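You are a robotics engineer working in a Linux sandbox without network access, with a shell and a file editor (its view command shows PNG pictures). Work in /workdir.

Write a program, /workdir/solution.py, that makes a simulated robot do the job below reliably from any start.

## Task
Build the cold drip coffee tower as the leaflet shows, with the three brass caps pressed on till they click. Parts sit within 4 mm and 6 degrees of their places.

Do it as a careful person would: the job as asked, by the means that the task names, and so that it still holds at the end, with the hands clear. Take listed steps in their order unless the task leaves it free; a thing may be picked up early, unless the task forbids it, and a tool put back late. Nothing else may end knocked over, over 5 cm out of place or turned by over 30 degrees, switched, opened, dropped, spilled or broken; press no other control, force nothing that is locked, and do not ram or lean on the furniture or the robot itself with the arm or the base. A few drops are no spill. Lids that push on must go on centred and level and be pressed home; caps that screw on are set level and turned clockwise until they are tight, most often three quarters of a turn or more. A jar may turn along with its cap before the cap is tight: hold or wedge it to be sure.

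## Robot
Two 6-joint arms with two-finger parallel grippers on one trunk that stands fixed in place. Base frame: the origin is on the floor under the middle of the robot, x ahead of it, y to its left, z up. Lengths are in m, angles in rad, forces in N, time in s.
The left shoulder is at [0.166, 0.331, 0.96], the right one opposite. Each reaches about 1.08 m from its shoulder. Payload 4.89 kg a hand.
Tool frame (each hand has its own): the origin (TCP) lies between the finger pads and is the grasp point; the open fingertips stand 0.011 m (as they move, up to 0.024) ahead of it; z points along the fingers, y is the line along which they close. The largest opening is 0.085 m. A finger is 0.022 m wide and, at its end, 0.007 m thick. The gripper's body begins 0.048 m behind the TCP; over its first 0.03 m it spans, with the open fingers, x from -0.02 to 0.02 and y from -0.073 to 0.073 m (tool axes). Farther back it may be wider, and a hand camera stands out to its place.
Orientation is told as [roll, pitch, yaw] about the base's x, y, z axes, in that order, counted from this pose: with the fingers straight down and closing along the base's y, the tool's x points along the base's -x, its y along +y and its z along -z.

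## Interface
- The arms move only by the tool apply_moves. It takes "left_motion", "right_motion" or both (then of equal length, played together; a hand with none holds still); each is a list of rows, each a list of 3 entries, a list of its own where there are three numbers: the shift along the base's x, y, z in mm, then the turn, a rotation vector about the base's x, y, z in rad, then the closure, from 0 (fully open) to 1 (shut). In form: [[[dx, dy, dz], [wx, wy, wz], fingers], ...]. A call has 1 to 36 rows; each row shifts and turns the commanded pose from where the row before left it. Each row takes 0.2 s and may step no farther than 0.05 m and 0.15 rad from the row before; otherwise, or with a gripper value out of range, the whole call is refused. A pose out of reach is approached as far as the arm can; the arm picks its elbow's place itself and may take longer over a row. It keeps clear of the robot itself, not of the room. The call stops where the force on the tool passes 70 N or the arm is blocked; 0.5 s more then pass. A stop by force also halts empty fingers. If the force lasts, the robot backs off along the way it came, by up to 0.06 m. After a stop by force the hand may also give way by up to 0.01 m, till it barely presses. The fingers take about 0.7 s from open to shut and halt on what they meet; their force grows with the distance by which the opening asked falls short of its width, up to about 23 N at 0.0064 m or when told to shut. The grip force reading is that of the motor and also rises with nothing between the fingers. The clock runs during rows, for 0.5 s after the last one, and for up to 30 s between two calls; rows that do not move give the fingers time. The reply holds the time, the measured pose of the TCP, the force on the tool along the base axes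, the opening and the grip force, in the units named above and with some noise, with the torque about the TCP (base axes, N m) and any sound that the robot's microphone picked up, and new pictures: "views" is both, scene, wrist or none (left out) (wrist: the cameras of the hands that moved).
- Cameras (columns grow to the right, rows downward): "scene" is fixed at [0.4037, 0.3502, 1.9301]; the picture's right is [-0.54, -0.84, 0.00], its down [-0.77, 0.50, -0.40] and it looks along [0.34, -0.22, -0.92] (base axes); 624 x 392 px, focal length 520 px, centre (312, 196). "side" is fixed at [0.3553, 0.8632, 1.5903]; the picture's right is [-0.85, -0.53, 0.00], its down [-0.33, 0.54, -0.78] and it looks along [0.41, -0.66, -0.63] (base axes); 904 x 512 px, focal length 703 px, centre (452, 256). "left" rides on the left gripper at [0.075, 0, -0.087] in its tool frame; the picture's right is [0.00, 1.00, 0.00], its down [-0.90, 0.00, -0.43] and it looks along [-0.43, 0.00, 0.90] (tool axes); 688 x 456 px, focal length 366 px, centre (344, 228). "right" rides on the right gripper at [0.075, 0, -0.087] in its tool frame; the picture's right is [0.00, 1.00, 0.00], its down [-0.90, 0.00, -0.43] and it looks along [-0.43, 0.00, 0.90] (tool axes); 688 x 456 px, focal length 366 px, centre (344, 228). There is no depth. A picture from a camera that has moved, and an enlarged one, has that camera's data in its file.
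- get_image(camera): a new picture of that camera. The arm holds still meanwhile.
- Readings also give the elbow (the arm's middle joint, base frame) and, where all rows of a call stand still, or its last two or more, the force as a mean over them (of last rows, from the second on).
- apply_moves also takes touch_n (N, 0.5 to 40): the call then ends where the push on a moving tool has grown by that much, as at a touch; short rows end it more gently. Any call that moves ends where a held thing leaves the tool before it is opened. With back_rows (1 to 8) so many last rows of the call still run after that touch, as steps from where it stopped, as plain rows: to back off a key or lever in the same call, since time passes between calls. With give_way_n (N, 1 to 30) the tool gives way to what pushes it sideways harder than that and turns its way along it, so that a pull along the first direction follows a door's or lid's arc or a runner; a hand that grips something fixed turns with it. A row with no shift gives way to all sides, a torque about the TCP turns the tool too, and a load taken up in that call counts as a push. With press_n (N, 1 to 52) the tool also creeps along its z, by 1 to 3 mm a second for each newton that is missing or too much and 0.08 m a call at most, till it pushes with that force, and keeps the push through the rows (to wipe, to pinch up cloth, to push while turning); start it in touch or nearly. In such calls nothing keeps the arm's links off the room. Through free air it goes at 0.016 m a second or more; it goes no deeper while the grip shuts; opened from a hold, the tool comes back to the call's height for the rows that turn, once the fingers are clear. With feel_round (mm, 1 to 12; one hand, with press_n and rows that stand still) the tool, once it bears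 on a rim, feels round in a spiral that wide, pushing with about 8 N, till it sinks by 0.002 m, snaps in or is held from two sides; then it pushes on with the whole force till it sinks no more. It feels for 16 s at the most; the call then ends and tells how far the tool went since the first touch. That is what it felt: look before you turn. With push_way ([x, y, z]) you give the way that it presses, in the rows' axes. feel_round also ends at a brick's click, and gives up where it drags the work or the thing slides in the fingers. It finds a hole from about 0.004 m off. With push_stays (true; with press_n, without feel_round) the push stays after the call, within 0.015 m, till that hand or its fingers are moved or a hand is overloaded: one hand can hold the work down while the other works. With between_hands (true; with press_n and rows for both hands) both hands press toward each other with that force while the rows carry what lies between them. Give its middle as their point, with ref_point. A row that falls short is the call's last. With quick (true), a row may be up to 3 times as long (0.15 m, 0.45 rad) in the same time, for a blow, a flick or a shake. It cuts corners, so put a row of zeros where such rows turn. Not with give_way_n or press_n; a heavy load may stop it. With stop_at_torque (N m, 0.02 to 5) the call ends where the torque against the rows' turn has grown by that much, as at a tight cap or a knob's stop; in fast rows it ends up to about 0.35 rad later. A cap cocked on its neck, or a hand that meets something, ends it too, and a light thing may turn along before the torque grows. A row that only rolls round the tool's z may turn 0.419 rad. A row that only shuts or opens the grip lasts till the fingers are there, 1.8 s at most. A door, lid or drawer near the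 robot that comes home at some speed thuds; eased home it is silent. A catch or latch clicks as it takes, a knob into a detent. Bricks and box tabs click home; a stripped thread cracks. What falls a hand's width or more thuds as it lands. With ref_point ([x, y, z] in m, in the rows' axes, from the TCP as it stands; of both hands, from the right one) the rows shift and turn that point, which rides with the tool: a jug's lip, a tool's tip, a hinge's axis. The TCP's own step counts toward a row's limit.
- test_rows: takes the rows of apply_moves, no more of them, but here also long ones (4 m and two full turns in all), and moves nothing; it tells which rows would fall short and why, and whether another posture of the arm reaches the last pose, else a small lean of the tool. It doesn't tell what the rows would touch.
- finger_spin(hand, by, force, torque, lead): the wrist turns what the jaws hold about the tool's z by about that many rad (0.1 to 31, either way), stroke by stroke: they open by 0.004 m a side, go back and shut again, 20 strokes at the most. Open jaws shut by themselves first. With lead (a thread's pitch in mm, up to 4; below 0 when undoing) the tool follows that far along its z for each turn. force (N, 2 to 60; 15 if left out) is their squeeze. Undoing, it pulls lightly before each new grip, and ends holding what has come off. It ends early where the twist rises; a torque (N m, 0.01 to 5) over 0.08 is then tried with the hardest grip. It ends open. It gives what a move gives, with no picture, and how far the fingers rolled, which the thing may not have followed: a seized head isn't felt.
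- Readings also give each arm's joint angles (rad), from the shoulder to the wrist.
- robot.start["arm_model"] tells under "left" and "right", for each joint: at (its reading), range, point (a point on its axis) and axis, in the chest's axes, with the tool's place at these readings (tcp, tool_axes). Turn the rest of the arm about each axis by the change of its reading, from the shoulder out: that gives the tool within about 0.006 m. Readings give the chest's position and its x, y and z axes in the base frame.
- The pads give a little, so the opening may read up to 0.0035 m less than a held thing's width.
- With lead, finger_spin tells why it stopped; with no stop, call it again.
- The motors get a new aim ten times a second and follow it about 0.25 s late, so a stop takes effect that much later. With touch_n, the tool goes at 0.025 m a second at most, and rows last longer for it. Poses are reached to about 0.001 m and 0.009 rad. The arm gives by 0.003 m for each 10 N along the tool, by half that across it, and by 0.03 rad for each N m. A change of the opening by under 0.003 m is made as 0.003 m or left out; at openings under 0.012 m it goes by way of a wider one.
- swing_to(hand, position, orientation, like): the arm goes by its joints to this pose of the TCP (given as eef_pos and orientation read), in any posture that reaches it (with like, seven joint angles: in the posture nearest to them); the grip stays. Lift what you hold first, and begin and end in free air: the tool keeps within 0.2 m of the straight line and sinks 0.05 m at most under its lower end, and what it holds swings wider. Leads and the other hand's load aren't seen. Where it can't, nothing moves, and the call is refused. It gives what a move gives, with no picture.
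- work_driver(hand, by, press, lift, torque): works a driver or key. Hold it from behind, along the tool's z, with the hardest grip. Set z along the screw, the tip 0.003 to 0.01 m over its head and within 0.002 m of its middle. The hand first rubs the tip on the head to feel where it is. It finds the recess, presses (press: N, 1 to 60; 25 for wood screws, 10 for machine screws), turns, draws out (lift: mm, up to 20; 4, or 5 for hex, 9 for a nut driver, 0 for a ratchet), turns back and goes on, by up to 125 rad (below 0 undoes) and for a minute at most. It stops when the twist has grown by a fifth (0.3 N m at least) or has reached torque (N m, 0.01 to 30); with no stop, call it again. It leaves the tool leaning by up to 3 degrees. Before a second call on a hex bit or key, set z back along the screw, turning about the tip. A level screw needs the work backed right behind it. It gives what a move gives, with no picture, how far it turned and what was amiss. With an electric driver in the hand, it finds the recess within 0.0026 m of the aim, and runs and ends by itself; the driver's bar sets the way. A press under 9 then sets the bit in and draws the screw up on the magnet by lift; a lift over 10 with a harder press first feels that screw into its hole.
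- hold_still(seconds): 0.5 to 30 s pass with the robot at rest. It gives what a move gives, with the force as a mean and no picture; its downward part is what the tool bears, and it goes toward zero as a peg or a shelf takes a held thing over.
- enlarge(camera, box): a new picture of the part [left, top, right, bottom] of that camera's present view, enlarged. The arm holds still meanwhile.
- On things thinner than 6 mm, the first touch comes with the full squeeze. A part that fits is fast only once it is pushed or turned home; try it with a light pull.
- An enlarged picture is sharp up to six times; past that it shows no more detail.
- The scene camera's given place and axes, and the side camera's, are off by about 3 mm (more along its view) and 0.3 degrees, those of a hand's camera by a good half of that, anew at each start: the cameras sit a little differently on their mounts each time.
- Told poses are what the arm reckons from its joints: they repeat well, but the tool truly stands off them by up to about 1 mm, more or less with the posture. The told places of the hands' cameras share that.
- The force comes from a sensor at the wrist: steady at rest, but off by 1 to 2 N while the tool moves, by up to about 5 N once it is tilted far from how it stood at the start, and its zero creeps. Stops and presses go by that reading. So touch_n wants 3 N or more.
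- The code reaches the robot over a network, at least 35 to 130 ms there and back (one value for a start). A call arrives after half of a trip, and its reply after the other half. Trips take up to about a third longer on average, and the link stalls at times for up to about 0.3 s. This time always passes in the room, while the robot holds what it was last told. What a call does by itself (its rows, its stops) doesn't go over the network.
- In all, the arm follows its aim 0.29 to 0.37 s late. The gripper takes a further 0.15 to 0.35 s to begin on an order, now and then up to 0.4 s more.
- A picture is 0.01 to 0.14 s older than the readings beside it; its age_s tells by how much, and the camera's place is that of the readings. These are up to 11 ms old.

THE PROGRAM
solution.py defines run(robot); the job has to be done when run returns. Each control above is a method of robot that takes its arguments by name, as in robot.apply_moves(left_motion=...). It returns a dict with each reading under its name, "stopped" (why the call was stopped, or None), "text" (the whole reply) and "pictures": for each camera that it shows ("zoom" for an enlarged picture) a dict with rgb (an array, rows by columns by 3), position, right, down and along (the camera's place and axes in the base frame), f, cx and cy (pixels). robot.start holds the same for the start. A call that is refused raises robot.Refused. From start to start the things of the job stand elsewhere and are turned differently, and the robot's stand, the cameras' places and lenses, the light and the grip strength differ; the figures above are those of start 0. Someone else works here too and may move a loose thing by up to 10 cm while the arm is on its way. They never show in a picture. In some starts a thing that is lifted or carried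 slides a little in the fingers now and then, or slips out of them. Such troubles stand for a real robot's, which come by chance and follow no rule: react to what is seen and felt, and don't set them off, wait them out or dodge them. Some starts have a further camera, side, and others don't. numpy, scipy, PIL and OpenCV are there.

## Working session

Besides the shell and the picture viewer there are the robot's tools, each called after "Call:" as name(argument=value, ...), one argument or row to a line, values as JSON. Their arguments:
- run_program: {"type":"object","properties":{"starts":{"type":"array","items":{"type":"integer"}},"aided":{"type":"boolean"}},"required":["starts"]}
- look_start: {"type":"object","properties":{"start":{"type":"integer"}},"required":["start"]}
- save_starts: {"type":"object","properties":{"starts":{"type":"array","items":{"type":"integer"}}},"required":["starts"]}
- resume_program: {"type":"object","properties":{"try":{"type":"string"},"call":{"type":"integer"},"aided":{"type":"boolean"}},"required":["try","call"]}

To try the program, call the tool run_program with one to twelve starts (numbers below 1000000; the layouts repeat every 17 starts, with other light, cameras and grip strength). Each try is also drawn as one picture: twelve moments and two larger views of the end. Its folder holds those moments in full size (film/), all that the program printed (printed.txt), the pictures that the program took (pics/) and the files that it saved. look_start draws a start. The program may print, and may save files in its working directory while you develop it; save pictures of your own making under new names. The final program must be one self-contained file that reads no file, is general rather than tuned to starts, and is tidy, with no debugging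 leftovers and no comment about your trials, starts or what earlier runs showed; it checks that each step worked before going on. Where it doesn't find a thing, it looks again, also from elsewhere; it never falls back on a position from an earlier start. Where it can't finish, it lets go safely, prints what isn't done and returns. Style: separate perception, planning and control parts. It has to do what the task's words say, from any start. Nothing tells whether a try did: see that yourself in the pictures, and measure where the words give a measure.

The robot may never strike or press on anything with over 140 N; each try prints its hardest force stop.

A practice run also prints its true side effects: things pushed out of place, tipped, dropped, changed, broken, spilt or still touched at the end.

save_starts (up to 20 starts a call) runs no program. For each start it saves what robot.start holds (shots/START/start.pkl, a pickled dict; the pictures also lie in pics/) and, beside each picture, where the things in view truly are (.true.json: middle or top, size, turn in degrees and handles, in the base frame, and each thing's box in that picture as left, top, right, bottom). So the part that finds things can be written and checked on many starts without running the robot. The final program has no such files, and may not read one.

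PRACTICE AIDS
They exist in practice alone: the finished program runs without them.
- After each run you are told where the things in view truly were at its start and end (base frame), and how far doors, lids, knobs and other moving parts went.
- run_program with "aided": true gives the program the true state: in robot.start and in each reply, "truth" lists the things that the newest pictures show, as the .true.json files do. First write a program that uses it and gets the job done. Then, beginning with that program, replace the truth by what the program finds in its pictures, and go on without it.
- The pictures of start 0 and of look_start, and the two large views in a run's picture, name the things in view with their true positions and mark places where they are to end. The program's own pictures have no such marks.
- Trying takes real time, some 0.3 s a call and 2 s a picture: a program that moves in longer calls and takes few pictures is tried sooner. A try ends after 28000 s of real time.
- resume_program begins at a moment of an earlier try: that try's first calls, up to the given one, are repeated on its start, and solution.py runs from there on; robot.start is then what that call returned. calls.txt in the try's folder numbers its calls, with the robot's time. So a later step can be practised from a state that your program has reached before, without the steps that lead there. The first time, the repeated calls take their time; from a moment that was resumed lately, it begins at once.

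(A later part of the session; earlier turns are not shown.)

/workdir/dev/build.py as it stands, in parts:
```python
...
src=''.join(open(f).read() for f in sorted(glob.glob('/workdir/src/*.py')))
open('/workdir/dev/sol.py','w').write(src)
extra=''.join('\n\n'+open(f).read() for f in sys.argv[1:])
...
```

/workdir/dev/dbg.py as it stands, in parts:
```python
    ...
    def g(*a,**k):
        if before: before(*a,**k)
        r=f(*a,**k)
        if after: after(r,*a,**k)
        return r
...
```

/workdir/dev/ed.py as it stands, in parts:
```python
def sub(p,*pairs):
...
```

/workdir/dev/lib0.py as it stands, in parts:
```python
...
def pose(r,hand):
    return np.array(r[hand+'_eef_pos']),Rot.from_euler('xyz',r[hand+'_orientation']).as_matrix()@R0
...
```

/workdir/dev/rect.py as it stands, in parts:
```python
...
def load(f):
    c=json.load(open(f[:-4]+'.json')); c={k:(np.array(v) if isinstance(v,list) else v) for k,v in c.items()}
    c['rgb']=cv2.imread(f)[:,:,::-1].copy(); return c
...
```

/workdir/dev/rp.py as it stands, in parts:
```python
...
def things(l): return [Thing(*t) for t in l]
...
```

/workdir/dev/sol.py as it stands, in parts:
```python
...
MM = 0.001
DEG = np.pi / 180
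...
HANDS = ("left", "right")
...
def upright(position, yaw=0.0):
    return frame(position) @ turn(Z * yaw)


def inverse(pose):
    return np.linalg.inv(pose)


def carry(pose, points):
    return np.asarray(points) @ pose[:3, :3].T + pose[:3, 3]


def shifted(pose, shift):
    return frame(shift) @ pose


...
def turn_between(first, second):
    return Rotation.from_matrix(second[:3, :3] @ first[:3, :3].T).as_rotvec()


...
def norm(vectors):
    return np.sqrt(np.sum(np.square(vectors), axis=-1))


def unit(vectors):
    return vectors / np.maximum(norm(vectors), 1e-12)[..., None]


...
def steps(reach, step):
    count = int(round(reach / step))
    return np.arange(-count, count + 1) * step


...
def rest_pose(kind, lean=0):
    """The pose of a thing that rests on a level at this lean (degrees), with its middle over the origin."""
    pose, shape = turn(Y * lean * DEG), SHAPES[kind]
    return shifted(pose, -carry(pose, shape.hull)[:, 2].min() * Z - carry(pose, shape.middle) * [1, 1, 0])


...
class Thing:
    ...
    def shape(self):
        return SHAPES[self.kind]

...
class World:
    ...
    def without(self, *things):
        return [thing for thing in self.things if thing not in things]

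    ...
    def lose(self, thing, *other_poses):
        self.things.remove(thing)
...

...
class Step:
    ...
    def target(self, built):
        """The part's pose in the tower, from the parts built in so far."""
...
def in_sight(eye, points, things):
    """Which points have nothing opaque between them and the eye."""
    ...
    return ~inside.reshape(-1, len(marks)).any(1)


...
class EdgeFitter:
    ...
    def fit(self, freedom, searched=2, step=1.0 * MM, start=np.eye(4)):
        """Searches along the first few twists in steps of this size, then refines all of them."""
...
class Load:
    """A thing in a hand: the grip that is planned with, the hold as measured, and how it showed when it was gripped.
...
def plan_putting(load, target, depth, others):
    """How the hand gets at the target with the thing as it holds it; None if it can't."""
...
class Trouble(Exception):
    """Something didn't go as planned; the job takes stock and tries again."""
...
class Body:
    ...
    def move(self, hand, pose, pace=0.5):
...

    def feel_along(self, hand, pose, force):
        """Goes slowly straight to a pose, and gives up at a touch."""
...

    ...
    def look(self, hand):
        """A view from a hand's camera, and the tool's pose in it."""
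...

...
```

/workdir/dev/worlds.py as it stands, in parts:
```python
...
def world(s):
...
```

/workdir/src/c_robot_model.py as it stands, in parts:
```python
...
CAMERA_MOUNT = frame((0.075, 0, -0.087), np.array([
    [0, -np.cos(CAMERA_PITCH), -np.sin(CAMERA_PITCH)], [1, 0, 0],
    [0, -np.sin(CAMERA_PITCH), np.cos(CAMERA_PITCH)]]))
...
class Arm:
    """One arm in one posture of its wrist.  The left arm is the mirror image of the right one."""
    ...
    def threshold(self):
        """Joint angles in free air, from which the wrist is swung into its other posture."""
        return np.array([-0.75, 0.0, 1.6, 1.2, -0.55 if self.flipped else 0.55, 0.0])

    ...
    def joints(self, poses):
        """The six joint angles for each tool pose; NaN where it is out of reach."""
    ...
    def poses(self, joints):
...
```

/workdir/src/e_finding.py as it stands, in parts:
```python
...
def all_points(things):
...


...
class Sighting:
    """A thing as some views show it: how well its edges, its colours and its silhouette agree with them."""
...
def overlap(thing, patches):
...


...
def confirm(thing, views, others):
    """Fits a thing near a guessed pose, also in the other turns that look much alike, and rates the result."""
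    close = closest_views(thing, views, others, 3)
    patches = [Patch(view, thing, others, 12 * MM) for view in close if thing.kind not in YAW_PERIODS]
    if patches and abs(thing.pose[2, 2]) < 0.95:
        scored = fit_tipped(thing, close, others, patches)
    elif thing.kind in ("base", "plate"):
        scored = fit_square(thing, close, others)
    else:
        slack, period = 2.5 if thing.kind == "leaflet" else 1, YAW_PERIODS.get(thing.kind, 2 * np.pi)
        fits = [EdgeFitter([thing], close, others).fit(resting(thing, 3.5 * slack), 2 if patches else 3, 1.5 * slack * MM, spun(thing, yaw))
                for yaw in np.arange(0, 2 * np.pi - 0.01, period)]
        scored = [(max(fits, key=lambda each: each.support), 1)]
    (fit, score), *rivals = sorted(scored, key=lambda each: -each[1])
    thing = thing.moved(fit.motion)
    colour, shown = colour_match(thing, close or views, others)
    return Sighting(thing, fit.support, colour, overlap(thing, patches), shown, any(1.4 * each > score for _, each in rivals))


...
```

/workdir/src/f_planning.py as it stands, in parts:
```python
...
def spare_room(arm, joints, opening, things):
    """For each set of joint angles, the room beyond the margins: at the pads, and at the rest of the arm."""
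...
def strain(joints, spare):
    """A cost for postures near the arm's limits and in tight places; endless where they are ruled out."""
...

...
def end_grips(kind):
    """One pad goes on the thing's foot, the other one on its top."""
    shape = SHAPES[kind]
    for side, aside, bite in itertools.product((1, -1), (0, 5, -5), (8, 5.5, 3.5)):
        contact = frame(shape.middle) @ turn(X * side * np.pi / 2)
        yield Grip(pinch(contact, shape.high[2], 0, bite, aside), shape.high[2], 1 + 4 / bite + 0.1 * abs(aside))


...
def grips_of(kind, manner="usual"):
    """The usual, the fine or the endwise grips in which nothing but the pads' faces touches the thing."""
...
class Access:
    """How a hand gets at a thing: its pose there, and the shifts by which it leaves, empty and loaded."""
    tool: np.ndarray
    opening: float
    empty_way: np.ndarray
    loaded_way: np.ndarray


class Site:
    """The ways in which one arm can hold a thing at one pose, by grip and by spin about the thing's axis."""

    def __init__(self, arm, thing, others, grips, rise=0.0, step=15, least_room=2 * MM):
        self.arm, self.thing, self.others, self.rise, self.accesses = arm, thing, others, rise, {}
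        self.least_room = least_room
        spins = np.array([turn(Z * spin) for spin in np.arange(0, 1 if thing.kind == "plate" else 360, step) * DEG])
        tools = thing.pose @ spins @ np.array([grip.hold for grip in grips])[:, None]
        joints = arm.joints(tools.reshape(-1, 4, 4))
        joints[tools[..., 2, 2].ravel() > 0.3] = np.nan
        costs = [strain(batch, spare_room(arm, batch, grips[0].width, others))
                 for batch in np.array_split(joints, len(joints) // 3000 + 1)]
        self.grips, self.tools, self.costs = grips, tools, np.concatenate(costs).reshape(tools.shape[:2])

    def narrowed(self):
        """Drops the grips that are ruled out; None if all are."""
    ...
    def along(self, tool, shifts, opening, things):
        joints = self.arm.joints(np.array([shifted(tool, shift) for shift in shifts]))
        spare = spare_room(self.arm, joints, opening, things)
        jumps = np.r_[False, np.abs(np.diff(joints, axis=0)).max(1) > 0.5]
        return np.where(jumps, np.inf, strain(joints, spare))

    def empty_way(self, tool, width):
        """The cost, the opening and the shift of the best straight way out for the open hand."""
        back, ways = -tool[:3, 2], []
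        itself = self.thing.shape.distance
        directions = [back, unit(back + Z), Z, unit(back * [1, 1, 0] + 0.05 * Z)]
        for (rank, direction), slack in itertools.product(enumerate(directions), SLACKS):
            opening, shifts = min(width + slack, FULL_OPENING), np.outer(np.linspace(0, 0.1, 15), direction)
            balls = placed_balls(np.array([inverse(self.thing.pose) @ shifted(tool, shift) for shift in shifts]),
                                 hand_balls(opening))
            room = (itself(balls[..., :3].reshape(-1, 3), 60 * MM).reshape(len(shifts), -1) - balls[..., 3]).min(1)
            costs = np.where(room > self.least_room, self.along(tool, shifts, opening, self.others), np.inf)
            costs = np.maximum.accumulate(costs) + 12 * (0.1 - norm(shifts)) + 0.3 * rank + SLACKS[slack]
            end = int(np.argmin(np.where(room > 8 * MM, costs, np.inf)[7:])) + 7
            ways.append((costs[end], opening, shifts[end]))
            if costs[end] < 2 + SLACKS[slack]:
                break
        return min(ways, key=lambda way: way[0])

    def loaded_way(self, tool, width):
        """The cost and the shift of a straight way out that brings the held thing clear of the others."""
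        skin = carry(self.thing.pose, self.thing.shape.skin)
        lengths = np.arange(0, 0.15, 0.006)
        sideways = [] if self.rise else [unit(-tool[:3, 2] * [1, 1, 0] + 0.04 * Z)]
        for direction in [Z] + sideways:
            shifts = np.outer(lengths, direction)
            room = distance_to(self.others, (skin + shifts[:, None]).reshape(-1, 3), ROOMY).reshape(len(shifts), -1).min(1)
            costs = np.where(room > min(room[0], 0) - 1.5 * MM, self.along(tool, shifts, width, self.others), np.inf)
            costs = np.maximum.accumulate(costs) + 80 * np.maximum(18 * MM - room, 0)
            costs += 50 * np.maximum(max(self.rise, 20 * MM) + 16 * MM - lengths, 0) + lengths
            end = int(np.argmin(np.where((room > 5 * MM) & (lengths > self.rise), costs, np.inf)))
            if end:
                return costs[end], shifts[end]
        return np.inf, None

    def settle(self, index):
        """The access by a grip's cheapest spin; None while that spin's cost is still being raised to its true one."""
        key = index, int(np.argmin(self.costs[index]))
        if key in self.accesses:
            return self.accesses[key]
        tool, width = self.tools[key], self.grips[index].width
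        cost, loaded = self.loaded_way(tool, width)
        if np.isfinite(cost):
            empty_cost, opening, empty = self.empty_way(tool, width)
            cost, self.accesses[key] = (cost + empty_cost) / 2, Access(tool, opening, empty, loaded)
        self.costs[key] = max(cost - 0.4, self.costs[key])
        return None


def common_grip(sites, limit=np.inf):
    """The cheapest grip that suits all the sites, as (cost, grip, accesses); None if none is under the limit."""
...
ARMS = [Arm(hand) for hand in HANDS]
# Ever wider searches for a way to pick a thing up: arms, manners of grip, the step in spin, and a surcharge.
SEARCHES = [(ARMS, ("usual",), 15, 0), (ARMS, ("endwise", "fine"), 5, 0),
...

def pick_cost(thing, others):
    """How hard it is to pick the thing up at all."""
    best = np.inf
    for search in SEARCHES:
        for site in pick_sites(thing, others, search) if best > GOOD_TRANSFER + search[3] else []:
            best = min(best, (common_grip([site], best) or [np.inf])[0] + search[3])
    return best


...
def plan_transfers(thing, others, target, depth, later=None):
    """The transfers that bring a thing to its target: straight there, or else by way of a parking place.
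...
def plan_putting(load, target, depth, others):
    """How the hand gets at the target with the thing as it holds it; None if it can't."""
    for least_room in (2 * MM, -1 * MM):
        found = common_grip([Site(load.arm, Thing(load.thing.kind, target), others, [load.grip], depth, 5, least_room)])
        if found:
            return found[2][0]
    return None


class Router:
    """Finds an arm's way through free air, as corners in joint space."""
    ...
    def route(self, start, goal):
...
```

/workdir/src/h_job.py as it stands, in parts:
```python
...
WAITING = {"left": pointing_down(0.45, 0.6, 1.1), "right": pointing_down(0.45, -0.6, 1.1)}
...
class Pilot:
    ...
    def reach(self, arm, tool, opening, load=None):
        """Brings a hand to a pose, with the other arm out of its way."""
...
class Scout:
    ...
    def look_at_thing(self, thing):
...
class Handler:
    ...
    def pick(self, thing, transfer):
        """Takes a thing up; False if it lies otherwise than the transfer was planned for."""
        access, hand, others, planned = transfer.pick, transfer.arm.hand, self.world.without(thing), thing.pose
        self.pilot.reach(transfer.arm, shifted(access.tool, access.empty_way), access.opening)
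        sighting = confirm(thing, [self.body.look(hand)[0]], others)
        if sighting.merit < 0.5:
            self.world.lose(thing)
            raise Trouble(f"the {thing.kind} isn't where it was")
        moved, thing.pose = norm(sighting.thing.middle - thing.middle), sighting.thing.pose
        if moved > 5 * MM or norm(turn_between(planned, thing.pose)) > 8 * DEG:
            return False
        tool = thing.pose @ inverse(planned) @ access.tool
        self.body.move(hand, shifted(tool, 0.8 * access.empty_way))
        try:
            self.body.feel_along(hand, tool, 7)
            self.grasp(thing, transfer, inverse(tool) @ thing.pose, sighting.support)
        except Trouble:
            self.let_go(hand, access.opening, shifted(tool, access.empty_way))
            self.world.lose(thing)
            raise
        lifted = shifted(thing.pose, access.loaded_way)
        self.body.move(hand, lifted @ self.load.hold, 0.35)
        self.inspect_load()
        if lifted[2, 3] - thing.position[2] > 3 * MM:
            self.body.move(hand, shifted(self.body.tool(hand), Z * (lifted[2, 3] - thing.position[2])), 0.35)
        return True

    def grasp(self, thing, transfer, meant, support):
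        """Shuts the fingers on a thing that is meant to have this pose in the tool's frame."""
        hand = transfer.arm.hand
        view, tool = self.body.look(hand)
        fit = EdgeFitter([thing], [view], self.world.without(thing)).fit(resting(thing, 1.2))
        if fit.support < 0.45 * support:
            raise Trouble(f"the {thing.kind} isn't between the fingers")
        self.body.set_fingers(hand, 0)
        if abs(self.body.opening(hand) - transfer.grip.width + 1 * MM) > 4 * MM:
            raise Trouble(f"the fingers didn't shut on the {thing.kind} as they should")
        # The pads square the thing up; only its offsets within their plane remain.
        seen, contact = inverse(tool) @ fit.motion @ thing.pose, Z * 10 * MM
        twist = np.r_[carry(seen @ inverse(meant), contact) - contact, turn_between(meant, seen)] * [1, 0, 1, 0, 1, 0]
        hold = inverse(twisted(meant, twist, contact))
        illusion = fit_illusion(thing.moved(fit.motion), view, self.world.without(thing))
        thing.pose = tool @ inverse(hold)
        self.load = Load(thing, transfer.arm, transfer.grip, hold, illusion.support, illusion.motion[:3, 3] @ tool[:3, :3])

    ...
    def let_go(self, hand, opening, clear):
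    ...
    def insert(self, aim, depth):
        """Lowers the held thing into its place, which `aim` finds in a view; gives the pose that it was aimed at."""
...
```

View /tmp/o.png

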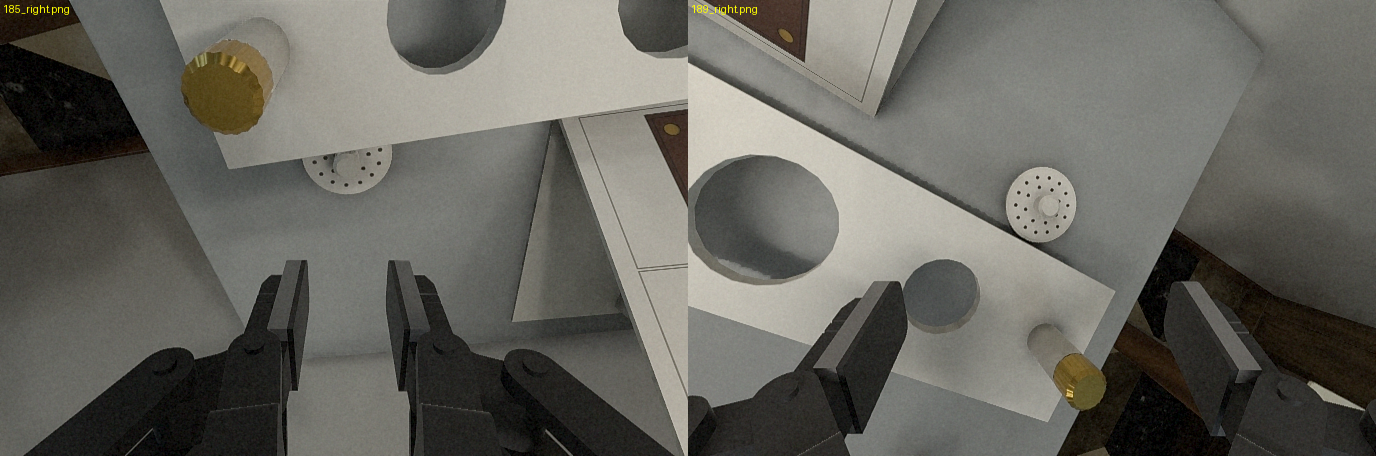

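```bash
cd /workdir; cat > /tmp/e.py <<'E'
import sys; sys.path.insert(0,'/workdir/dev')
from ed import sub
sub('src/c_robot_model.py',("np.array([-0.75, 0.0, 1.6, 1.2, -0.55 if self.flipped else 0.55, 0.0])","np.array([-0.75, 0.0, 1.6, 0.2, -0.55 if self.flipped else 0.55, 0.0])"))
sub('src/f_planning.py',
("itertools.product((1, -1), (0, 5, -5), (8, 5.5, 3.5)):","itertools.product((1, -1), steps(5, 2.5), (8, 5.5, 3.5, 2)):"),
('''    loaded_way: np.ndarray


class Site''','''    loaded_way: np.ndarray
    leeway: float


class Site'''),
('''    """How a hand gets at a thing: its pose there, and the shifts by which it leaves, empty and loaded."""''',
'''    """How a hand gets at a thing: its pose there, the shifts by which it leaves, and by how much it cuts the margins."""'''),
('''step=15, least_room=2 * MM):
        self.arm, self.thing, self.others, self.rise, self.accesses = arm, thing, others, rise, {}
        self.least_room = least_room
''','''step=15, leeway=0.0):
        self.arm, self.thing, self.others, self.rise, self.leeway, self.accesses = arm, thing, others, rise, leeway, {}
'''),
("costs = [strain(batch, spare_room(arm, batch, grips[0].width, others))","costs = [strain(batch, spare_room(arm, batch, grips[0].width, others) + leeway)"),
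("        spare = spare_room(self.arm, joints, opening, things)\n","        spare = spare_room(self.arm, joints, opening, things) + self.leeway\n"),
("np.where(room > self.least_room, self","np.where(room > 2 * MM - self.leeway, self"),
("sideways = [] if self.rise else [unit(-tool[:3, 2] * [1, 1, 0] + 0.04 * Z)]","sideways = [] if self.rise else [unit(-tool[:3, 2] * [1, 1, 0] + slope * Z) for slope in (0.25, 0.04)]"),
("Access(tool, opening, empty, loaded)","Access(tool, opening, empty, loaded, self.leeway)"),
(("# Ever wider searches for a way to pick","def pick_cost"),'''# Ever wider searches for a way to pick a thing up: arms, manners of grip with their steps in spin, leeway and surcharge.
SEARCHES = [(ARMS, {"usual": 15}, 0, 0), (ARMS, {"endwise": 5, "fine": 5}, 0, 0),
            (ARMS + [Arm(hand, flipped=True) for hand in HANDS], {"endwise": 1.5, "fine": 6}, 3 * MM, 8)]
GOOD_TRANSFER, REGRIP_SAVING = 6.0, 2.0


def pick_sites(thing, others, search=SEARCHES[0]):
    arms, manners, leeway, _ = search
    sites = [Site(arm, thing, others, grips_of(thing.kind, manner), 0, step, leeway).narrowed()
             for arm in arms for manner, step in manners.items() if grips_of(thing.kind, manner)]
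    return sorted(filter(None, sites), key=lambda site: site.costs.min())


'''),
('''    for least_room in (2 * MM, -1 * MM):
        found = common_grip([Site(load.arm, Thing(load.thing.kind, target), others, [load.grip], depth, 5, least_room)])''',
'''    for leeway in (0, 3 * MM):
        found = common_grip([Site(load.arm, Thing(load.thing.kind, target), others, [load.grip], depth, 5, leeway)])'''),
)
sub('src/e_finding.py',
("    return Sighting(thing, fit.support, colour, overlap(thing, patches), shown, any(1.4 * each > score for _, each in rivals))",
"""    ambiguous = any(1.4 * each > score for _, each in rivals)
    return Sighting(thing, fit.support * min(fit.seen / 15, 1), colour, overlap(thing, patches), shown, ambiguous)"""))
sub('src/h_job.py',
(("        access, hand, others, planned = transfer.pick","        except Trouble:\n            self.let_go(hand, access.opening, shifted(tool, access.empty_way))"),
'''        access, hand, planned = transfer.pick, transfer.arm.hand, thing.pose
        start, others = shifted(access.tool, access.empty_way), self.world.without(thing)
        hidden = in_sight((start @ CAMERA_MOUNT)[:3, 3], all_points([thing]), others).mean() < 0.35
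        view = self.scout.look_at_thing(thing) if hidden else None
        self.pilot.reach(transfer.arm, start, access.opening)
        sighting = confirm(thing, [view or self.body.look(hand)[0]], others)
        if sighting.merit < 0.5 and sighting.support < 0.55:
            self.world.lose(thing)
            raise Trouble(f"the {thing.kind} isn't where it was")
        moved, thing.pose = norm(sighting.thing.middle - thing.middle), sighting.thing.pose
        if moved > (1.5 if access.leeway else 5) * MM or norm(turn_between(planned, thing.pose)) > 8 * DEG:
            return False
        tool = thing.pose @ inverse(planned) @ access.tool
        self.body.move(hand, shifted(tool, 0.8 * access.empty_way))
        try:
            self.body.feel_along(hand, tool, 18 if access.leeway else 7)
            self.grasp(thing, transfer, inverse(tool) @ thing.pose, sighting.support)
'''),
("        if fit.support < 0.45 * support:\n","        if fit.seen > 12 and fit.support < 0.45 * support:\n"),
)
E
python /tmp/e.py; python dev/build.py dev/dbg.py; cat > /tmp/t41.py <<'E'
import sys,time; sys.path.insert(0,'/workdir/dev')
from rp import *
np.set_printoptions(precision=3,suppress=True,linewidth=170)
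def tilt(g): 
    z=g.hold[:3,2]; x=g.hold[:3,0]; return 'E' if abs(g.hold[2,1])>.9 else round(np.degrees(np.arctan2(-x[2],-z[2])))
def desc(p): return '+'.join(f'{x.arm.hand[0]}{"F"*x.arm.flipped}{tilt(x.grip)}/{x.cost:.1f}/lean{np.degrees(np.arccos(-x.pick.tool[2,2])):.0f}' for x in p) or 'FAIL'
for a in (Arm('right'),Arm('right',True)): print(a.poses(a.threshold[None])[0][:3], a.joints(a.poses(a.threshold[None])))
L,T=pickle.load(open('/tmp/w11.pkl','rb')); o=things(L)
for yaw in (60,70,80,90,100,110,270):
    th=Thing('cap',upright((0.96,-0.274,0.74),yaw*DEG)@rest_pose('cap',90)); t0=time.time()
    p=plan_transfers(th,o,T,15*MM); print(yaw,desc(p),'%.1fs'%(time.time()-t0),flush=True)
    if p:
        x=p[0]; a=x.pick; J=x.arm.joints(a.tool[None]); print('   ',J,spare_room(x.arm,J,a.opening,o)/MM,a.opening,a.empty_way,a.loaded_way,x.target[:3,3], (inverse(a.tool)@th.pose@np.r_[0,0,.014,1])[:3]/MM)
        J=x.arm.joints(shifted(a.tool,a.empty_way)[None])[0]
        print('   route',Router(x.arm,o+[th],a.opening).route(x.arm.threshold,J) is not None, Router(Arm('right'),o+[th],a.opening).route(Arm('right').joints(WAITING['right'][None])[0],Arm('right').threshold) is not None)
E
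python /tmp/t41.py
```

```text
[[-0.124  0.971  0.204  0.5  ]
 [ 0.116 -0.19   0.975 -0.365]
 [ 0.985  0.145 -0.089  1.254]] [[-0.75  0.    1.6   0.2   0.55 -0.  ]]
[[-0.124  0.258  0.958  0.682]
 [ 0.116 -0.955  0.273 -0.535]
 [ 0.985  0.145  0.089  1.297]] [[-0.75  0.    1.6   0.2  -0.55  0.  ]]
60 FAIL 1.7s
70 FAIL 1.6s
80 rFE/6.8/lean68+l90/4.6/lean0 1.8s
    [[ 0.081  1.108  1.017  0.15  -1.806  0.1  ]] [[-0.48  -1.615]] 0.05 [-0.091  0.016  0.038] [-0.034  0.006  0.009] [ 0.674 -0.08   0.751] [ 0.     0.    20.514]
   route True True
90 rFE/6.3/lean68+l90/4.6/lean0 1.7s
    [[ 0.018  1.073  1.092  0.201 -1.588  0.007]] [[-0.48  -0.206]] 0.05 [-0.092  0.     0.038] [-0.035  0.     0.009] [ 0.674 -0.08   0.751] [ 0.     0.    20.514]
   route True True
100 rFE/6.8/lean68+l90/4.6/lean0 1.9s
    [[-0.046  1.065  1.108  0.201 -1.368 -0.085]] [[-0.48  -1.578]] 0.05 [-0.091 -0.016  0.038] [-0.034 -0.006  0.009] [ 0.674 -0.08   0.751] [-0.     0.    20.514]
   route True True
110 rFE/10.0/lean69+l90/4.6/lean0 2.0s
    [[-0.109  1.079  1.097  0.201 -1.145 -0.175]] [[-0.598 -2.802]] 0.04 [-0.088 -0.032  0.036] [-0.033 -0.012  0.009] [ 0.674 -0.08   0.751] [ 0.     0.    22.014]
   route True True
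270 rFE/6.3/lean68+l90/4.6/lean0 1.8s
    [[ 0.018  1.073  1.092  0.201 -1.588  0.007]] [[-0.48  -0.206]] 0.05 [-0.092  0.     0.038] [-0.035  0.     0.009] [ 0.674 -0.08   0.751] [-0.    -0.    20.514]
   route True True
```

```bash
cd /workdir; cat >> /tmp/t41.py <<'E'
        ld=Load(th,x.arm,x.grip,x.grip.hold,0,0); acc=plan_putting(ld,x.target,0,o)
        R=Router(x.arm,o,x.grip.width,carry(inverse(ld.hold),th.shape.skin)); c=R.route(x.arm.joints(shifted(a.tool,a.loaded_way)[None])[0],x.arm.joints(shifted(acc.tool,acc.loaded_way)[None])[0])
        print('   loaded',None if c is None else x.arm.poses(c)[:,:3,3].tolist().__repr__()[:0]+str(x.arm.poses(c)[:,:3,3].ravel()),acc.tool[:3,2])
E
python /tmp/t41.py | grep -E "loaded|FAIL"
```

```text
60 FAIL 2.0s
70 FAIL 1.7s
   loaded [ 0.907 -0.265  0.768  0.747 -0.265  0.798  0.847 -0.265  1.038  0.66  -0.123  0.774] [ 0.     0.342 -0.94 ]
   loaded [ 0.906 -0.274  0.768  0.746 -0.274  0.798  0.846 -0.274  1.038  0.66  -0.123  0.774] [ 0.     0.342 -0.94 ]
   loaded [ 0.907 -0.283  0.768  0.747 -0.283  0.798  0.847 -0.283  0.948  0.66  -0.123  0.774] [ 0.     0.342 -0.94 ]
   loaded [ 0.908 -0.293  0.768  0.748 -0.293  0.798  0.848 -0.293  0.948  0.66  -0.123  0.776] [ 0.     0.342 -0.94 ]
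   loaded [ 0.906 -0.274  0.768  0.746 -0.274  0.798  0.846 -0.274  1.038  0.66  -0.123  0.774] [ 0.     0.342 -0.94 ]
```

Call:
run_program(
  starts=[11,5,3,1,4,9,10,12],
  aided=true,
)

```text
start 11: the program ran to its end; ended at 948 s after 383 calls; force stops 0; side effects: none; picture: runs/021_start11/film.png
truly, at the start (base frame, m): tower base middle [0.835, 0.035, 0.757], turned -165.0 degrees; long post middle [0.775, 0.49, 0.831], turned -90.0 degrees; short post middle [0.775, 0.43, 0.816], turned -90.0 degrees; long post middle [0.835, 0.49, 0.831], turned -90.0 degrees; short post middle [0.835, 0.43, 0.816], turned -90.0 degrees; long post middle [0.895, 0.49, 0.831], turned -90.0 degrees; short post middle [0.895, 0.43, 0.816], turned -90.0 degrees; tower plate middle [0.75, 0.27, 0.771], turned -90.0 degrees; tower plate middle [0.96, 0.27, 0.771], turned 90.0 degrees; carafe middle [0.786, -0.152, 0.781], turned 160.0 degrees; drip funnel middle [0.95, -0.35, 0.808], turned -90.0 degrees; coffee chamber middle [0.681, -0.296, 0.78], turned -25.0 degrees; filter sieve middle [0.797, -0.319, 0.771], turned -89.0 degrees; drip spreader middle [0.848, -0.437, 0.752], turned 130.0 degrees; water globe middle [0.95, -0.165, 0.833], turned -90.0 degrees; globe stopper middle [0.713, -0.444, 0.749], turned -169.0 degrees
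truly, at the end (base frame, m): tower base middle [0.835, 0.035, 0.757], turned -165.0 degrees; long post middle [0.886, 0.117, 0.841], turned -100.0 degrees; short post middle [0.886, 0.117, 0.973], turned -115.0 degrees; long post middle [0.853, -0.036, 0.841], turned -125.0 degrees; short post middle [0.853, -0.036, 0.973], turned -125.0 degrees; long post middle [0.751, 0.081, 0.841], turned -75.0 degrees; short post middle [0.751, 0.081, 0.973], turned -121.0 degrees; tower plate middle [0.834, 0.035, 0.901], turned -166.0 degrees; tower plate middle [0.835, 0.036, 1.018], turned -165.0 degrees; carafe middle [0.836, 0.035, 0.801], turned 170.0 degrees; drip funnel middle [0.836, 0.035, 0.836], turned -40.0 degrees; coffee chamber middle [0.834, 0.034, 0.902], turned 0.0 degrees; filter sieve middle [0.835, 0.034, 0.923], turned -69.0 degrees; drip spreader middle [0.835, 0.034, 0.959], turned 165.0 degrees; water globe middle [0.835, 0.035, 1.051], turned -70.0 degrees; globe stopper middle [0.837, 0.035, 1.113], turned -130.0 degrees
built 19 t=948

start 5: the program ran to its end; ended at 1260 s after 570 calls; force stops 0; side effects: none; picture: runs/021_start5/film.png
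truly, at the start (base frame, m): tower base middle [0.88, 0.05, 0.757], turned -82.0 degrees; long post middle [0.775, 0.49, 0.831], turned -90.0 degrees; short post middle [0.775, 0.43, 0.816], turned -90.0 degrees; long post middle [0.835, 0.49, 0.831], turned -90.0 degrees; short post middle [0.835, 0.43, 0.816], turned -90.0 degrees; long post middle [0.895, 0.49, 0.831], turned -90.0 degrees; short post middle [0.895, 0.43, 0.816], turned -90.0 degrees; tower plate middle [0.75, 0.27, 0.771], turned -90.0 degrees; tower plate middle [0.96, 0.27, 0.771], turned 90.0 degrees; carafe middle [0.833, -0.134, 0.781], turned 49.0 degrees; drip funnel middle [0.95, -0.35, 0.808], turned -90.0 degrees; coffee chamber middle [0.95, -0.265, 0.801], turned -90.0 degrees; filter sieve middle [0.828, -0.258, 0.771], turned -88.0 degrees; drip spreader middle [1.024, -0.397, 0.752], turned 41.0 degrees; water globe middle [0.95, -0.165, 0.833], turned -90.0 degrees; globe stopper middle [0.684, -0.248, 0.749], turned -7.0 degrees
truly, at the end (base frame, m): tower base middle [0.88, 0.05, 0.757], turned -82.0 degrees; long post middle [0.952, 0.061, 0.841], turned -125.0 degrees; short post middle [0.952, 0.061, 0.973], turned -119.0 degrees; long post middle [0.824, -0.028, 0.841], turned -79.0 degrees; short post middle [0.824, -0.029, 0.973], turned -125.0 degrees; long post middle [0.804, 0.11, 0.841], turned -75.0 degrees; short post middle [0.805, 0.11, 0.973], turned -119.0 degrees; tower plate middle [0.879, 0.051, 0.901], turned -82.0 degrees; tower plate middle [0.88, 0.05, 1.018], turned -81.0 degrees; carafe middle [0.879, 0.05, 0.801], turned 64.0 degrees; drip funnel middle [0.879, 0.05, 0.836], turned -10.0 degrees; coffee chamber middle [0.879, 0.051, 0.902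], turned -100.0 degrees; filter sieve middle [0.879, 0.052, 0.923], turned -67.0 degrees; drip spreader middle [0.879, 0.052, 0.959], turned 89.0 degrees; water globe middle [0.879, 0.05, 1.051], turned -75.0 degrees; globe stopper middle [0.878, 0.05, 1.113], turned 24.0 degrees
Setback: the plate can't be put there as it is held
Setback: the plate can't be put there as it is held
Setback: the plate can't be put there as it is held
Setback: the left hand didn't arrive (stopped in row 4 (left hand): the held thing left the tool; the commanded pose is now the measured one)
Setback: the needle isn't between the fingers
Setback: the needle isn't between the fingers
Setback: the needle isn't between the fingers
Setback: the needle isn't between the fingers
Setback: the needle isn't between the fingers
Setback: the needle isn't between the fingers
Setback: the needle isn't between the fingers
Setback: the needle isn't between the fingers
Setback: the needle isn't between the fingers
Setback: the needle isn't between the fingers
Setback: the needle isn't between the fingers
Setback: the needle isn't between the fingers
Giving up: too many setbacks.  Not done: needle.
built 18 t=1260

start 3: the program ran to its end; ended at 2680 s after 563 calls; force stops 0; side effects: drip long on the floor; picture: runs/021_start3/film.png
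truly, at the start (base frame, m): tower base middle [0.853, 0.08, 0.757], turned -90.0 degrees; long post middle [0.775, 0.54, 0.831], turned -90.0 degrees; short post middle [0.775, 0.48, 0.816], turned -90.0 degrees; long post middle [0.835, 0.54, 0.831], turned -90.0 degrees; short post middle [0.835, 0.48, 0.816], turned -90.0 degrees; long post middle [0.895, 0.54, 0.831], turned -90.0 degrees; short post middle [0.895, 0.48, 0.816], turned -90.0 degrees; tower plate middle [0.75, 0.32, 0.771], turned -90.0 degrees; tower plate middle [0.96, 0.32, 0.771], turned 90.0 degrees; carafe middle [0.675, 0.089, 0.781], turned 117.0 degrees; drip funnel middle [0.95, -0.3, 0.808], turned -90.0 degrees; coffee chamber middle [0.813, -0.408, 0.78], turned 86.0 degrees; filter sieve middle [0.714, -0.11, 0.771], turned -178.0 degrees; drip spreader middle [0.714, -0.41, 0.752], turned 60.0 degrees; water globe middle [0.95, -0.115, 0.833], turned -90.0 degrees; globe stopper middle [0.683, -0.321, 0.749], turned -81.0 degrees
truly, at the end (base frame, m): tower base middle [0.853, 0.08, 0.757], turned -90.0 degrees; long post middle [0.926, 0.08, 0.841], turned -117.0 degrees; short post middle [0.775, 0.48, 0.816], turned -90.0 degrees; long post middle [0.842, 0.808, 0.012], turned 168.0 degrees; short post middle [0.835, 0.48, 0.816], turned -90.0 degrees; long post middle [0.895, 0.54, 0.831], turned -91.0 degrees; short post middle [0.895, 0.48, 0.816], turned -90.0 degrees; tower plate middle [0.75, 0.32, 0.771], turned -90.0 degrees; tower plate middle [0.96, 0.32, 0.771], turned 90.0 degrees; carafe middle [0.853, 0.081, 0.801], turned 120.0 degrees; drip funnel middle [0.854, 0.081, 0.836], turned -35.0 degrees; coffee chamber middle [0.813, -0.408, 0.78], turned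 86.0 degrees; filter sieve middle [0.714, -0.11, 0.771], turned -178.0 degrees; drip spreader middle [0.714, -0.41, 0.752], turned 60.0 degrees; water globe middle [0.95, -0.115, 0.833], turned -90.0 degrees; globe stopper middle [0.683, -0.321, 0.749], turned -81.0 degrees
Setback: the left hand didn't arrive (stopped in row 7 (left hand): the held thing left the tool; the commanded pose is now the measured one)
solution.py:1640: RuntimeWarning: Mean of empty slice.
  aim, looks = points.mean(0), []
  ret = um.true_divide(
solution.py:2309: RuntimeWarning: Mean of empty slice.
  _wrap(Pilot,'look_at',after=lambda r,self,p,*a,**k: log('  look',p.mean(0)/MM,len(p),r and (r.picture['name'],r.eye/MM),self.world.missing()))
Setback: not found: long post
Setback: not found: long post
Setback: not found: long post
Setback: not found: long post
Setback: not found: long post
Setback: not found: long post
Setback: not found: long post
Setback: not found: long post
Setback: not found: long post
Setback: not found: long post
Setback: not found: long post
Giving up: too many setbacks.  Not done: long post 0, long post 1, lower plate, chamber, sieve, spreader, short post 2, short post 0, short post 1, upper plate, cap 2, cap 0, cap 1, globe, stopper, needle.
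built 3 t=2680

start 1: the program ran to its end; ended at 921 s after 382 calls; force stops 0; side effects: none; picture: runs/021_start1/film.png
truly, at the start (base frame, m): tower base middle [0.841, 0.142, 0.757], turned -86.0 degrees; long post middle [0.775, 0.59, 0.831], turned -90.0 degrees; short post middle [0.775, 0.53, 0.816], turned -90.0 degrees; long post middle [0.835, 0.59, 0.831], turned -90.0 degrees; short post middle [0.835, 0.53, 0.816], turned -90.0 degrees; long post middle [0.895, 0.59, 0.831], turned -90.0 degrees; short post middle [0.895, 0.53, 0.816], turned -90.0 degrees; tower plate middle [0.75, 0.37, 0.771], turned -90.0 degrees; tower plate middle [0.96, 0.37, 0.771], turned 90.0 degrees; carafe middle [0.676, 0.117, 0.781], turned -4.0 degrees; drip funnel middle [0.95, -0.25, 0.808], turned -90.0 degrees; coffee chamber middle [0.753, -0.265, 0.78], turned -148.0 degrees; filter sieve middle [1.052, -0.258, 0.771], turned 86.0 degrees; drip spreader middle [0.824, -0.377, 0.752], turned -79.0 degrees; water globe middle [0.95, -0.065, 0.833], turned -90.0 degrees; globe stopper middle [0.763, -0.09, 0.749], turned -21.0 degrees
truly, at the end (base frame, m): tower base middle [0.841, 0.142, 0.757], turned -86.0 degrees; long post middle [0.914, 0.147, 0.841], turned -132.0 degrees; short post middle [0.914, 0.148, 0.973], turned -115.0 degrees; long post middle [0.78, 0.068, 0.841], turned -75.0 degrees; short post middle [0.78, 0.068, 0.973], turned -120.0 degrees; long post middle [0.77, 0.208, 0.841], turned -65.0 degrees; short post middle [0.771, 0.208, 0.973], turned -110.0 degrees; tower plate middle [0.841, 0.142, 0.901], turned -86.0 degrees; tower plate middle [0.841, 0.142, 1.018], turned -86.0 degrees; carafe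 middle [0.842, 0.144, 0.801], turned -11.0 degrees; drip funnel middle [0.843, 0.143, 0.836], turned -30.0 degrees; coffee chamber middle [0.842, 0.143, 0.902], turned -118.0 degrees; filter sieve middle [0.842, 0.143, 0.923], turned 113.0 degrees; drip spreader middle [0.842, 0.143, 0.959], turned -49.0 degrees; water globe middle [0.84, 0.143, 1.051], turned -70.0 degrees; globe stopper middle [0.84, 0.144, 1.113], turned 0.0 degrees
Setback: the carafe isn't between the fingers
Setback: the needle isn't where it was
built 19 t=920

start 4: the program ran to its end; ended at 788 s after 338 calls; force stops 0; side effects: none; picture: runs/021_start4/film.png
truly, at the start (base frame, m): tower base middle [0.886, 0.042, 0.757], turned 7.0 degrees; long post middle [0.775, 0.49, 0.831], turned -90.0 degrees; short post middle [0.775, 0.43, 0.816], turned -90.0 degrees; long post middle [0.835, 0.49, 0.831], turned -90.0 degrees; short post middle [0.835, 0.43, 0.816], turned -90.0 degrees; long post middle [0.895, 0.49, 0.831], turned -90.0 degrees; short post middle [0.895, 0.43, 0.816], turned -90.0 degrees; tower plate middle [0.75, 0.27, 0.771], turned -90.0 degrees; tower plate middle [0.96, 0.27, 0.771], turned 90.0 degrees; carafe middle [0.707, -0.193, 0.781], turned -23.0 degrees; drip funnel middle [0.95, -0.35, 0.808], turned -90.0 degrees; coffee chamber middle [0.95, -0.265, 0.801], turned -90.0 degrees; filter sieve middle [1.028, -0.441, 0.771], turned 91.0 degrees; drip spreader middle [0.836, -0.421, 0.752], turned 51.0 degrees; water globe middle [0.95, -0.165, 0.833], turned -90.0 degrees; globe stopper middle [0.81, -0.268, 0.749], turned -27.0 degrees
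truly, at the end (base frame, m): tower base middle [0.886, 0.042, 0.757], turned 7.0 degrees; long post middle [0.964, -0.015, 0.841], turned -112.0 degrees; short post middle [0.964, -0.015, 0.973], turned -125.0 degrees; long post middle [0.877, 0.114, 0.841], turned -69.0 degrees; short post middle [0.878, 0.114, 0.973], turned -115.0 degrees; long post middle [0.825, -0.032, 0.841], turned -81.0 degrees; short post middle [0.824, -0.032, 0.973], turned -126.0 degrees; tower plate middle [0.886, 0.042, 0.901], turned 7.0 degrees; tower plate middle [0.886, 0.043, 1.018], turned 7.0 degrees; carafe middle [0.887, 0.043, 0.801], turned -7.0 degrees; drip funnel middle [0.888, 0.042, 0.836], turned -17.0 degrees; coffee chamber middle [0.887, 0.041, 0.902], turned -94.0 degrees; filter sieve middle [0.886, 0.042, 0.923], turned 110.0 degrees; drip spreader middle [0.886, 0.042, 0.959], turned 92.0 degrees; water globe middle [0.886, 0.043, 1.051], turned -80.0 degrees; globe stopper middle [0.886, 0.044, 1.113], turned -6.0 degrees
built 19 t=788

start 9: the program ran to its end; ended at 861 s after 367 calls; force stops 0; side effects: none; picture: runs/021_start9/film.png
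truly, at the start (base frame, m): tower base middle [0.886, 0.029, 0.757], turned -155.0 degrees; long post middle [0.775, 0.49, 0.831], turned -90.0 degrees; short post middle [0.775, 0.43, 0.816], turned -90.0 degrees; long post middle [0.835, 0.49, 0.831], turned -90.0 degrees; short post middle [0.835, 0.43, 0.816], turned -90.0 degrees; long post middle [0.895, 0.49, 0.831], turned -90.0 degrees; short post middle [0.895, 0.43, 0.816], turned -90.0 degrees; tower plate middle [0.75, 0.27, 0.771], turned -90.0 degrees; tower plate middle [0.96, 0.27, 0.771], turned 90.0 degrees; carafe middle [0.67, 0.036, 0.781], turned 99.0 degrees; drip funnel middle [0.95, -0.35, 0.808], turned -90.0 degrees; coffee chamber middle [1.098, -0.43, 0.78], turned 31.0 degrees; filter sieve middle [0.809, -0.39, 0.771], turned -45.0 degrees; drip spreader middle [0.747, -0.163, 0.752], turned 124.0 degrees; water globe middle [0.95, -0.165, 0.833], turned -90.0 degrees; globe stopper middle [0.71, -0.322, 0.749], turned 151.0 degrees
truly, at the end (base frame, m): tower base middle [0.886, 0.029, 0.757], turned -155.0 degrees; long post middle [0.921, 0.119, 0.841], turned -100.0 degrees; short post middle [0.921, 0.119, 0.973], turned -115.0 degrees; long post middle [0.917, -0.037, 0.841], turned -125.0 degrees; short post middle [0.917, -0.036, 0.973], turned -125.0 degrees; long post middle [0.795, 0.06, 0.841], turned -75.0 degrees; short post middle [0.795, 0.059, 0.973], turned -121.0 degrees; tower plate middle [0.885, 0.03, 0.901], turned -155.0 degrees; tower plate middle [0.886, 0.029, 1.018], turned -155.0 degrees; carafe middle [0.886, 0.029, 0.801], turned 99.0 degrees; drip funnel middle [0.886, 0.029, 0.836], turned -40.0 degrees; coffee chamber middle [0.886, 0.03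, 0.902], turned 35.0 degrees; filter sieve middle [0.886, 0.03, 0.923], turned -10.0 degrees; drip spreader middle [0.887, 0.03, 0.959], turned 139.0 degrees; water globe middle [0.886, 0.029, 1.051], turned -80.0 degrees; globe stopper middle [0.887, 0.028, 1.113], turned -179.0 degrees
Setback: the sieve isn't between the fingers
built 19 t=861

start 10: the program ran to its end; ended at 877 s after 389 calls; force stops 0; side effects: none; picture: runs/021_start10/film.png
truly, at the start (base frame, m): tower base middle [0.833, 0.019, 0.757], turned -90.0 degrees; long post middle [0.775, 0.49, 0.831], turned -90.0 degrees; short post middle [0.775, 0.43, 0.816], turned -90.0 degrees; long post middle [0.835, 0.49, 0.831], turned -90.0 degrees; short post middle [0.835, 0.43, 0.816], turned -90.0 degrees; long post middle [0.895, 0.49, 0.831], turned -90.0 degrees; short post middle [0.895, 0.43, 0.816], turned -90.0 degrees; tower plate middle [0.75, 0.27, 0.771], turned -90.0 degrees; tower plate middle [0.96, 0.27, 0.771], turned 90.0 degrees; carafe middle [0.787, -0.236, 0.781], turned 168.0 degrees; drip funnel middle [0.95, -0.35, 0.808], turned -90.0 degrees; coffee chamber middle [0.675, -0.239, 0.78], turned -6.0 degrees; filter sieve middle [0.782, -0.386, 0.771], turned 93.0 degrees; drip spreader middle [0.687, -0.376, 0.752], turned 137.0 degrees; water globe middle [0.95, -0.165, 0.833], turned -90.0 degrees; globe stopper middle [0.674, -0.048, 0.749], turned -47.0 degrees
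truly, at the end (base frame, m): tower base middle [0.833, 0.019, 0.757], turned -90.0 degrees; long post middle [0.905, 0.019, 0.841], turned -120.0 degrees; short post middle [0.905, 0.019, 0.973], turned -118.0 degrees; long post middle [0.766, -0.051, 0.841], turned -85.0 degrees; short post middle [0.766, -0.052, 0.973], turned -131.0 degrees; long post middle [0.767, 0.089, 0.841], turned -73.0 degrees; short post middle [0.766, 0.089, 0.973], turned -120.0 degrees; tower plate middle [0.833, 0.019, 0.901], turned -90.0 degrees; tower plate middle [0.832, 0.019, 1.018], turned -90.0 degrees; carafe middle [0.833, 0.018, 0.801], turned -172.0 degrees; drip funnel middle [0.833, 0.018, 0.836], turned -40.0 degrees; coffee chamber middle [0.833, 0.019, 0.902], turned 19.0 degrees; filter sieve middle [0.834, 0.02, 0.923], turned 128.0 degrees; drip spreader middle [0.835, 0.02, 0.959], turned 172.0 degrees; water globe middle [0.833, 0.02, 1.051], turned -85.0 degrees; globe stopper middle [0.834, 0.02, 1.113], turned -36.0 degrees
Setback: the left hand didn't arrive (stopped in row 5 (left hand): the held thing left the tool; the commanded pose is now the measured one)
Setback: the left hand didn't arrive (stopped in row 5 (left hand): the held thing left the tool; the commanded pose is now the measured one)
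built 19 t=877

start 12: the program ran to its end; ended at 898 s after 393 calls; force stops 0; side effects: none; picture: runs/021_start12/film.png
truly, at the start (base frame, m): tower base middle [0.86, 0.021, 0.757], turned -85.0 degrees; long post middle [0.775, 0.49, 0.831], turned -90.0 degrees; short post middle [0.775, 0.43, 0.816], turned -90.0 degrees; long post middle [0.835, 0.49, 0.831], turned -90.0 degrees; short post middle [0.835, 0.43, 0.816], turned -90.0 degrees; long post middle [0.895, 0.49, 0.831], turned -90.0 degrees; short post middle [0.895, 0.43, 0.816], turned -90.0 degrees; tower plate middle [0.75, 0.27, 0.771], turned -90.0 degrees; tower plate middle [0.96, 0.27, 0.771], turned 90.0 degrees; carafe middle [0.69, -0.272, 0.781], turned -18.0 degrees; drip funnel middle [0.95, -0.35, 0.808], turned -90.0 degrees; coffee chamber middle [0.95, -0.265, 0.801], turned -90.0 degrees; filter sieve middle [0.874, -0.448, 0.771], turned 157.0 degrees; drip spreader middle [0.78, -0.146, 0.752], turned 88.0 degrees; water globe middle [0.95, -0.165, 0.833], turned -90.0 degrees; globe stopper middle [0.667, -0.088, 0.749], turned 45.0 degrees
truly, at the end (base frame, m): tower base middle [0.86, 0.021, 0.757], turned -85.0 degrees; long post middle [0.933, 0.028, 0.841], turned -120.0 degrees; short post middle [0.933, 0.028, 0.973], turned -120.0 degrees; long post middle [0.801, -0.055, 0.841], turned -85.0 degrees; short post middle [0.8, -0.055, 0.973], turned -130.0 degrees; long post middle [0.789, 0.085, 0.841], turned -75.0 degrees; short post middle [0.789, 0.084, 0.973], turned -120.0 degrees; tower plate middle [0.86, 0.022, 0.901], turned -85.0 degrees; tower plate middle [0.86, 0.021, 1.018], turned -85.0 degrees; carafe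 middle [0.861, 0.022, 0.801], turned 2.0 degrees; drip funnel middle [0.861, 0.023, 0.836], turned -40.0 degrees; coffee chamber middle [0.861, 0.022, 0.902], turned -100.0 degrees; filter sieve middle [0.861, 0.023, 0.923], turned -178.0 degrees; drip spreader middle [0.862, 0.023, 0.959], turned 94.0 degrees; water globe middle [0.86, 0.02, 1.051], turned -85.0 degrees; globe stopper middle [0.861, 0.021, 1.113], turned 50.0 degrees
built 19 t=898
```

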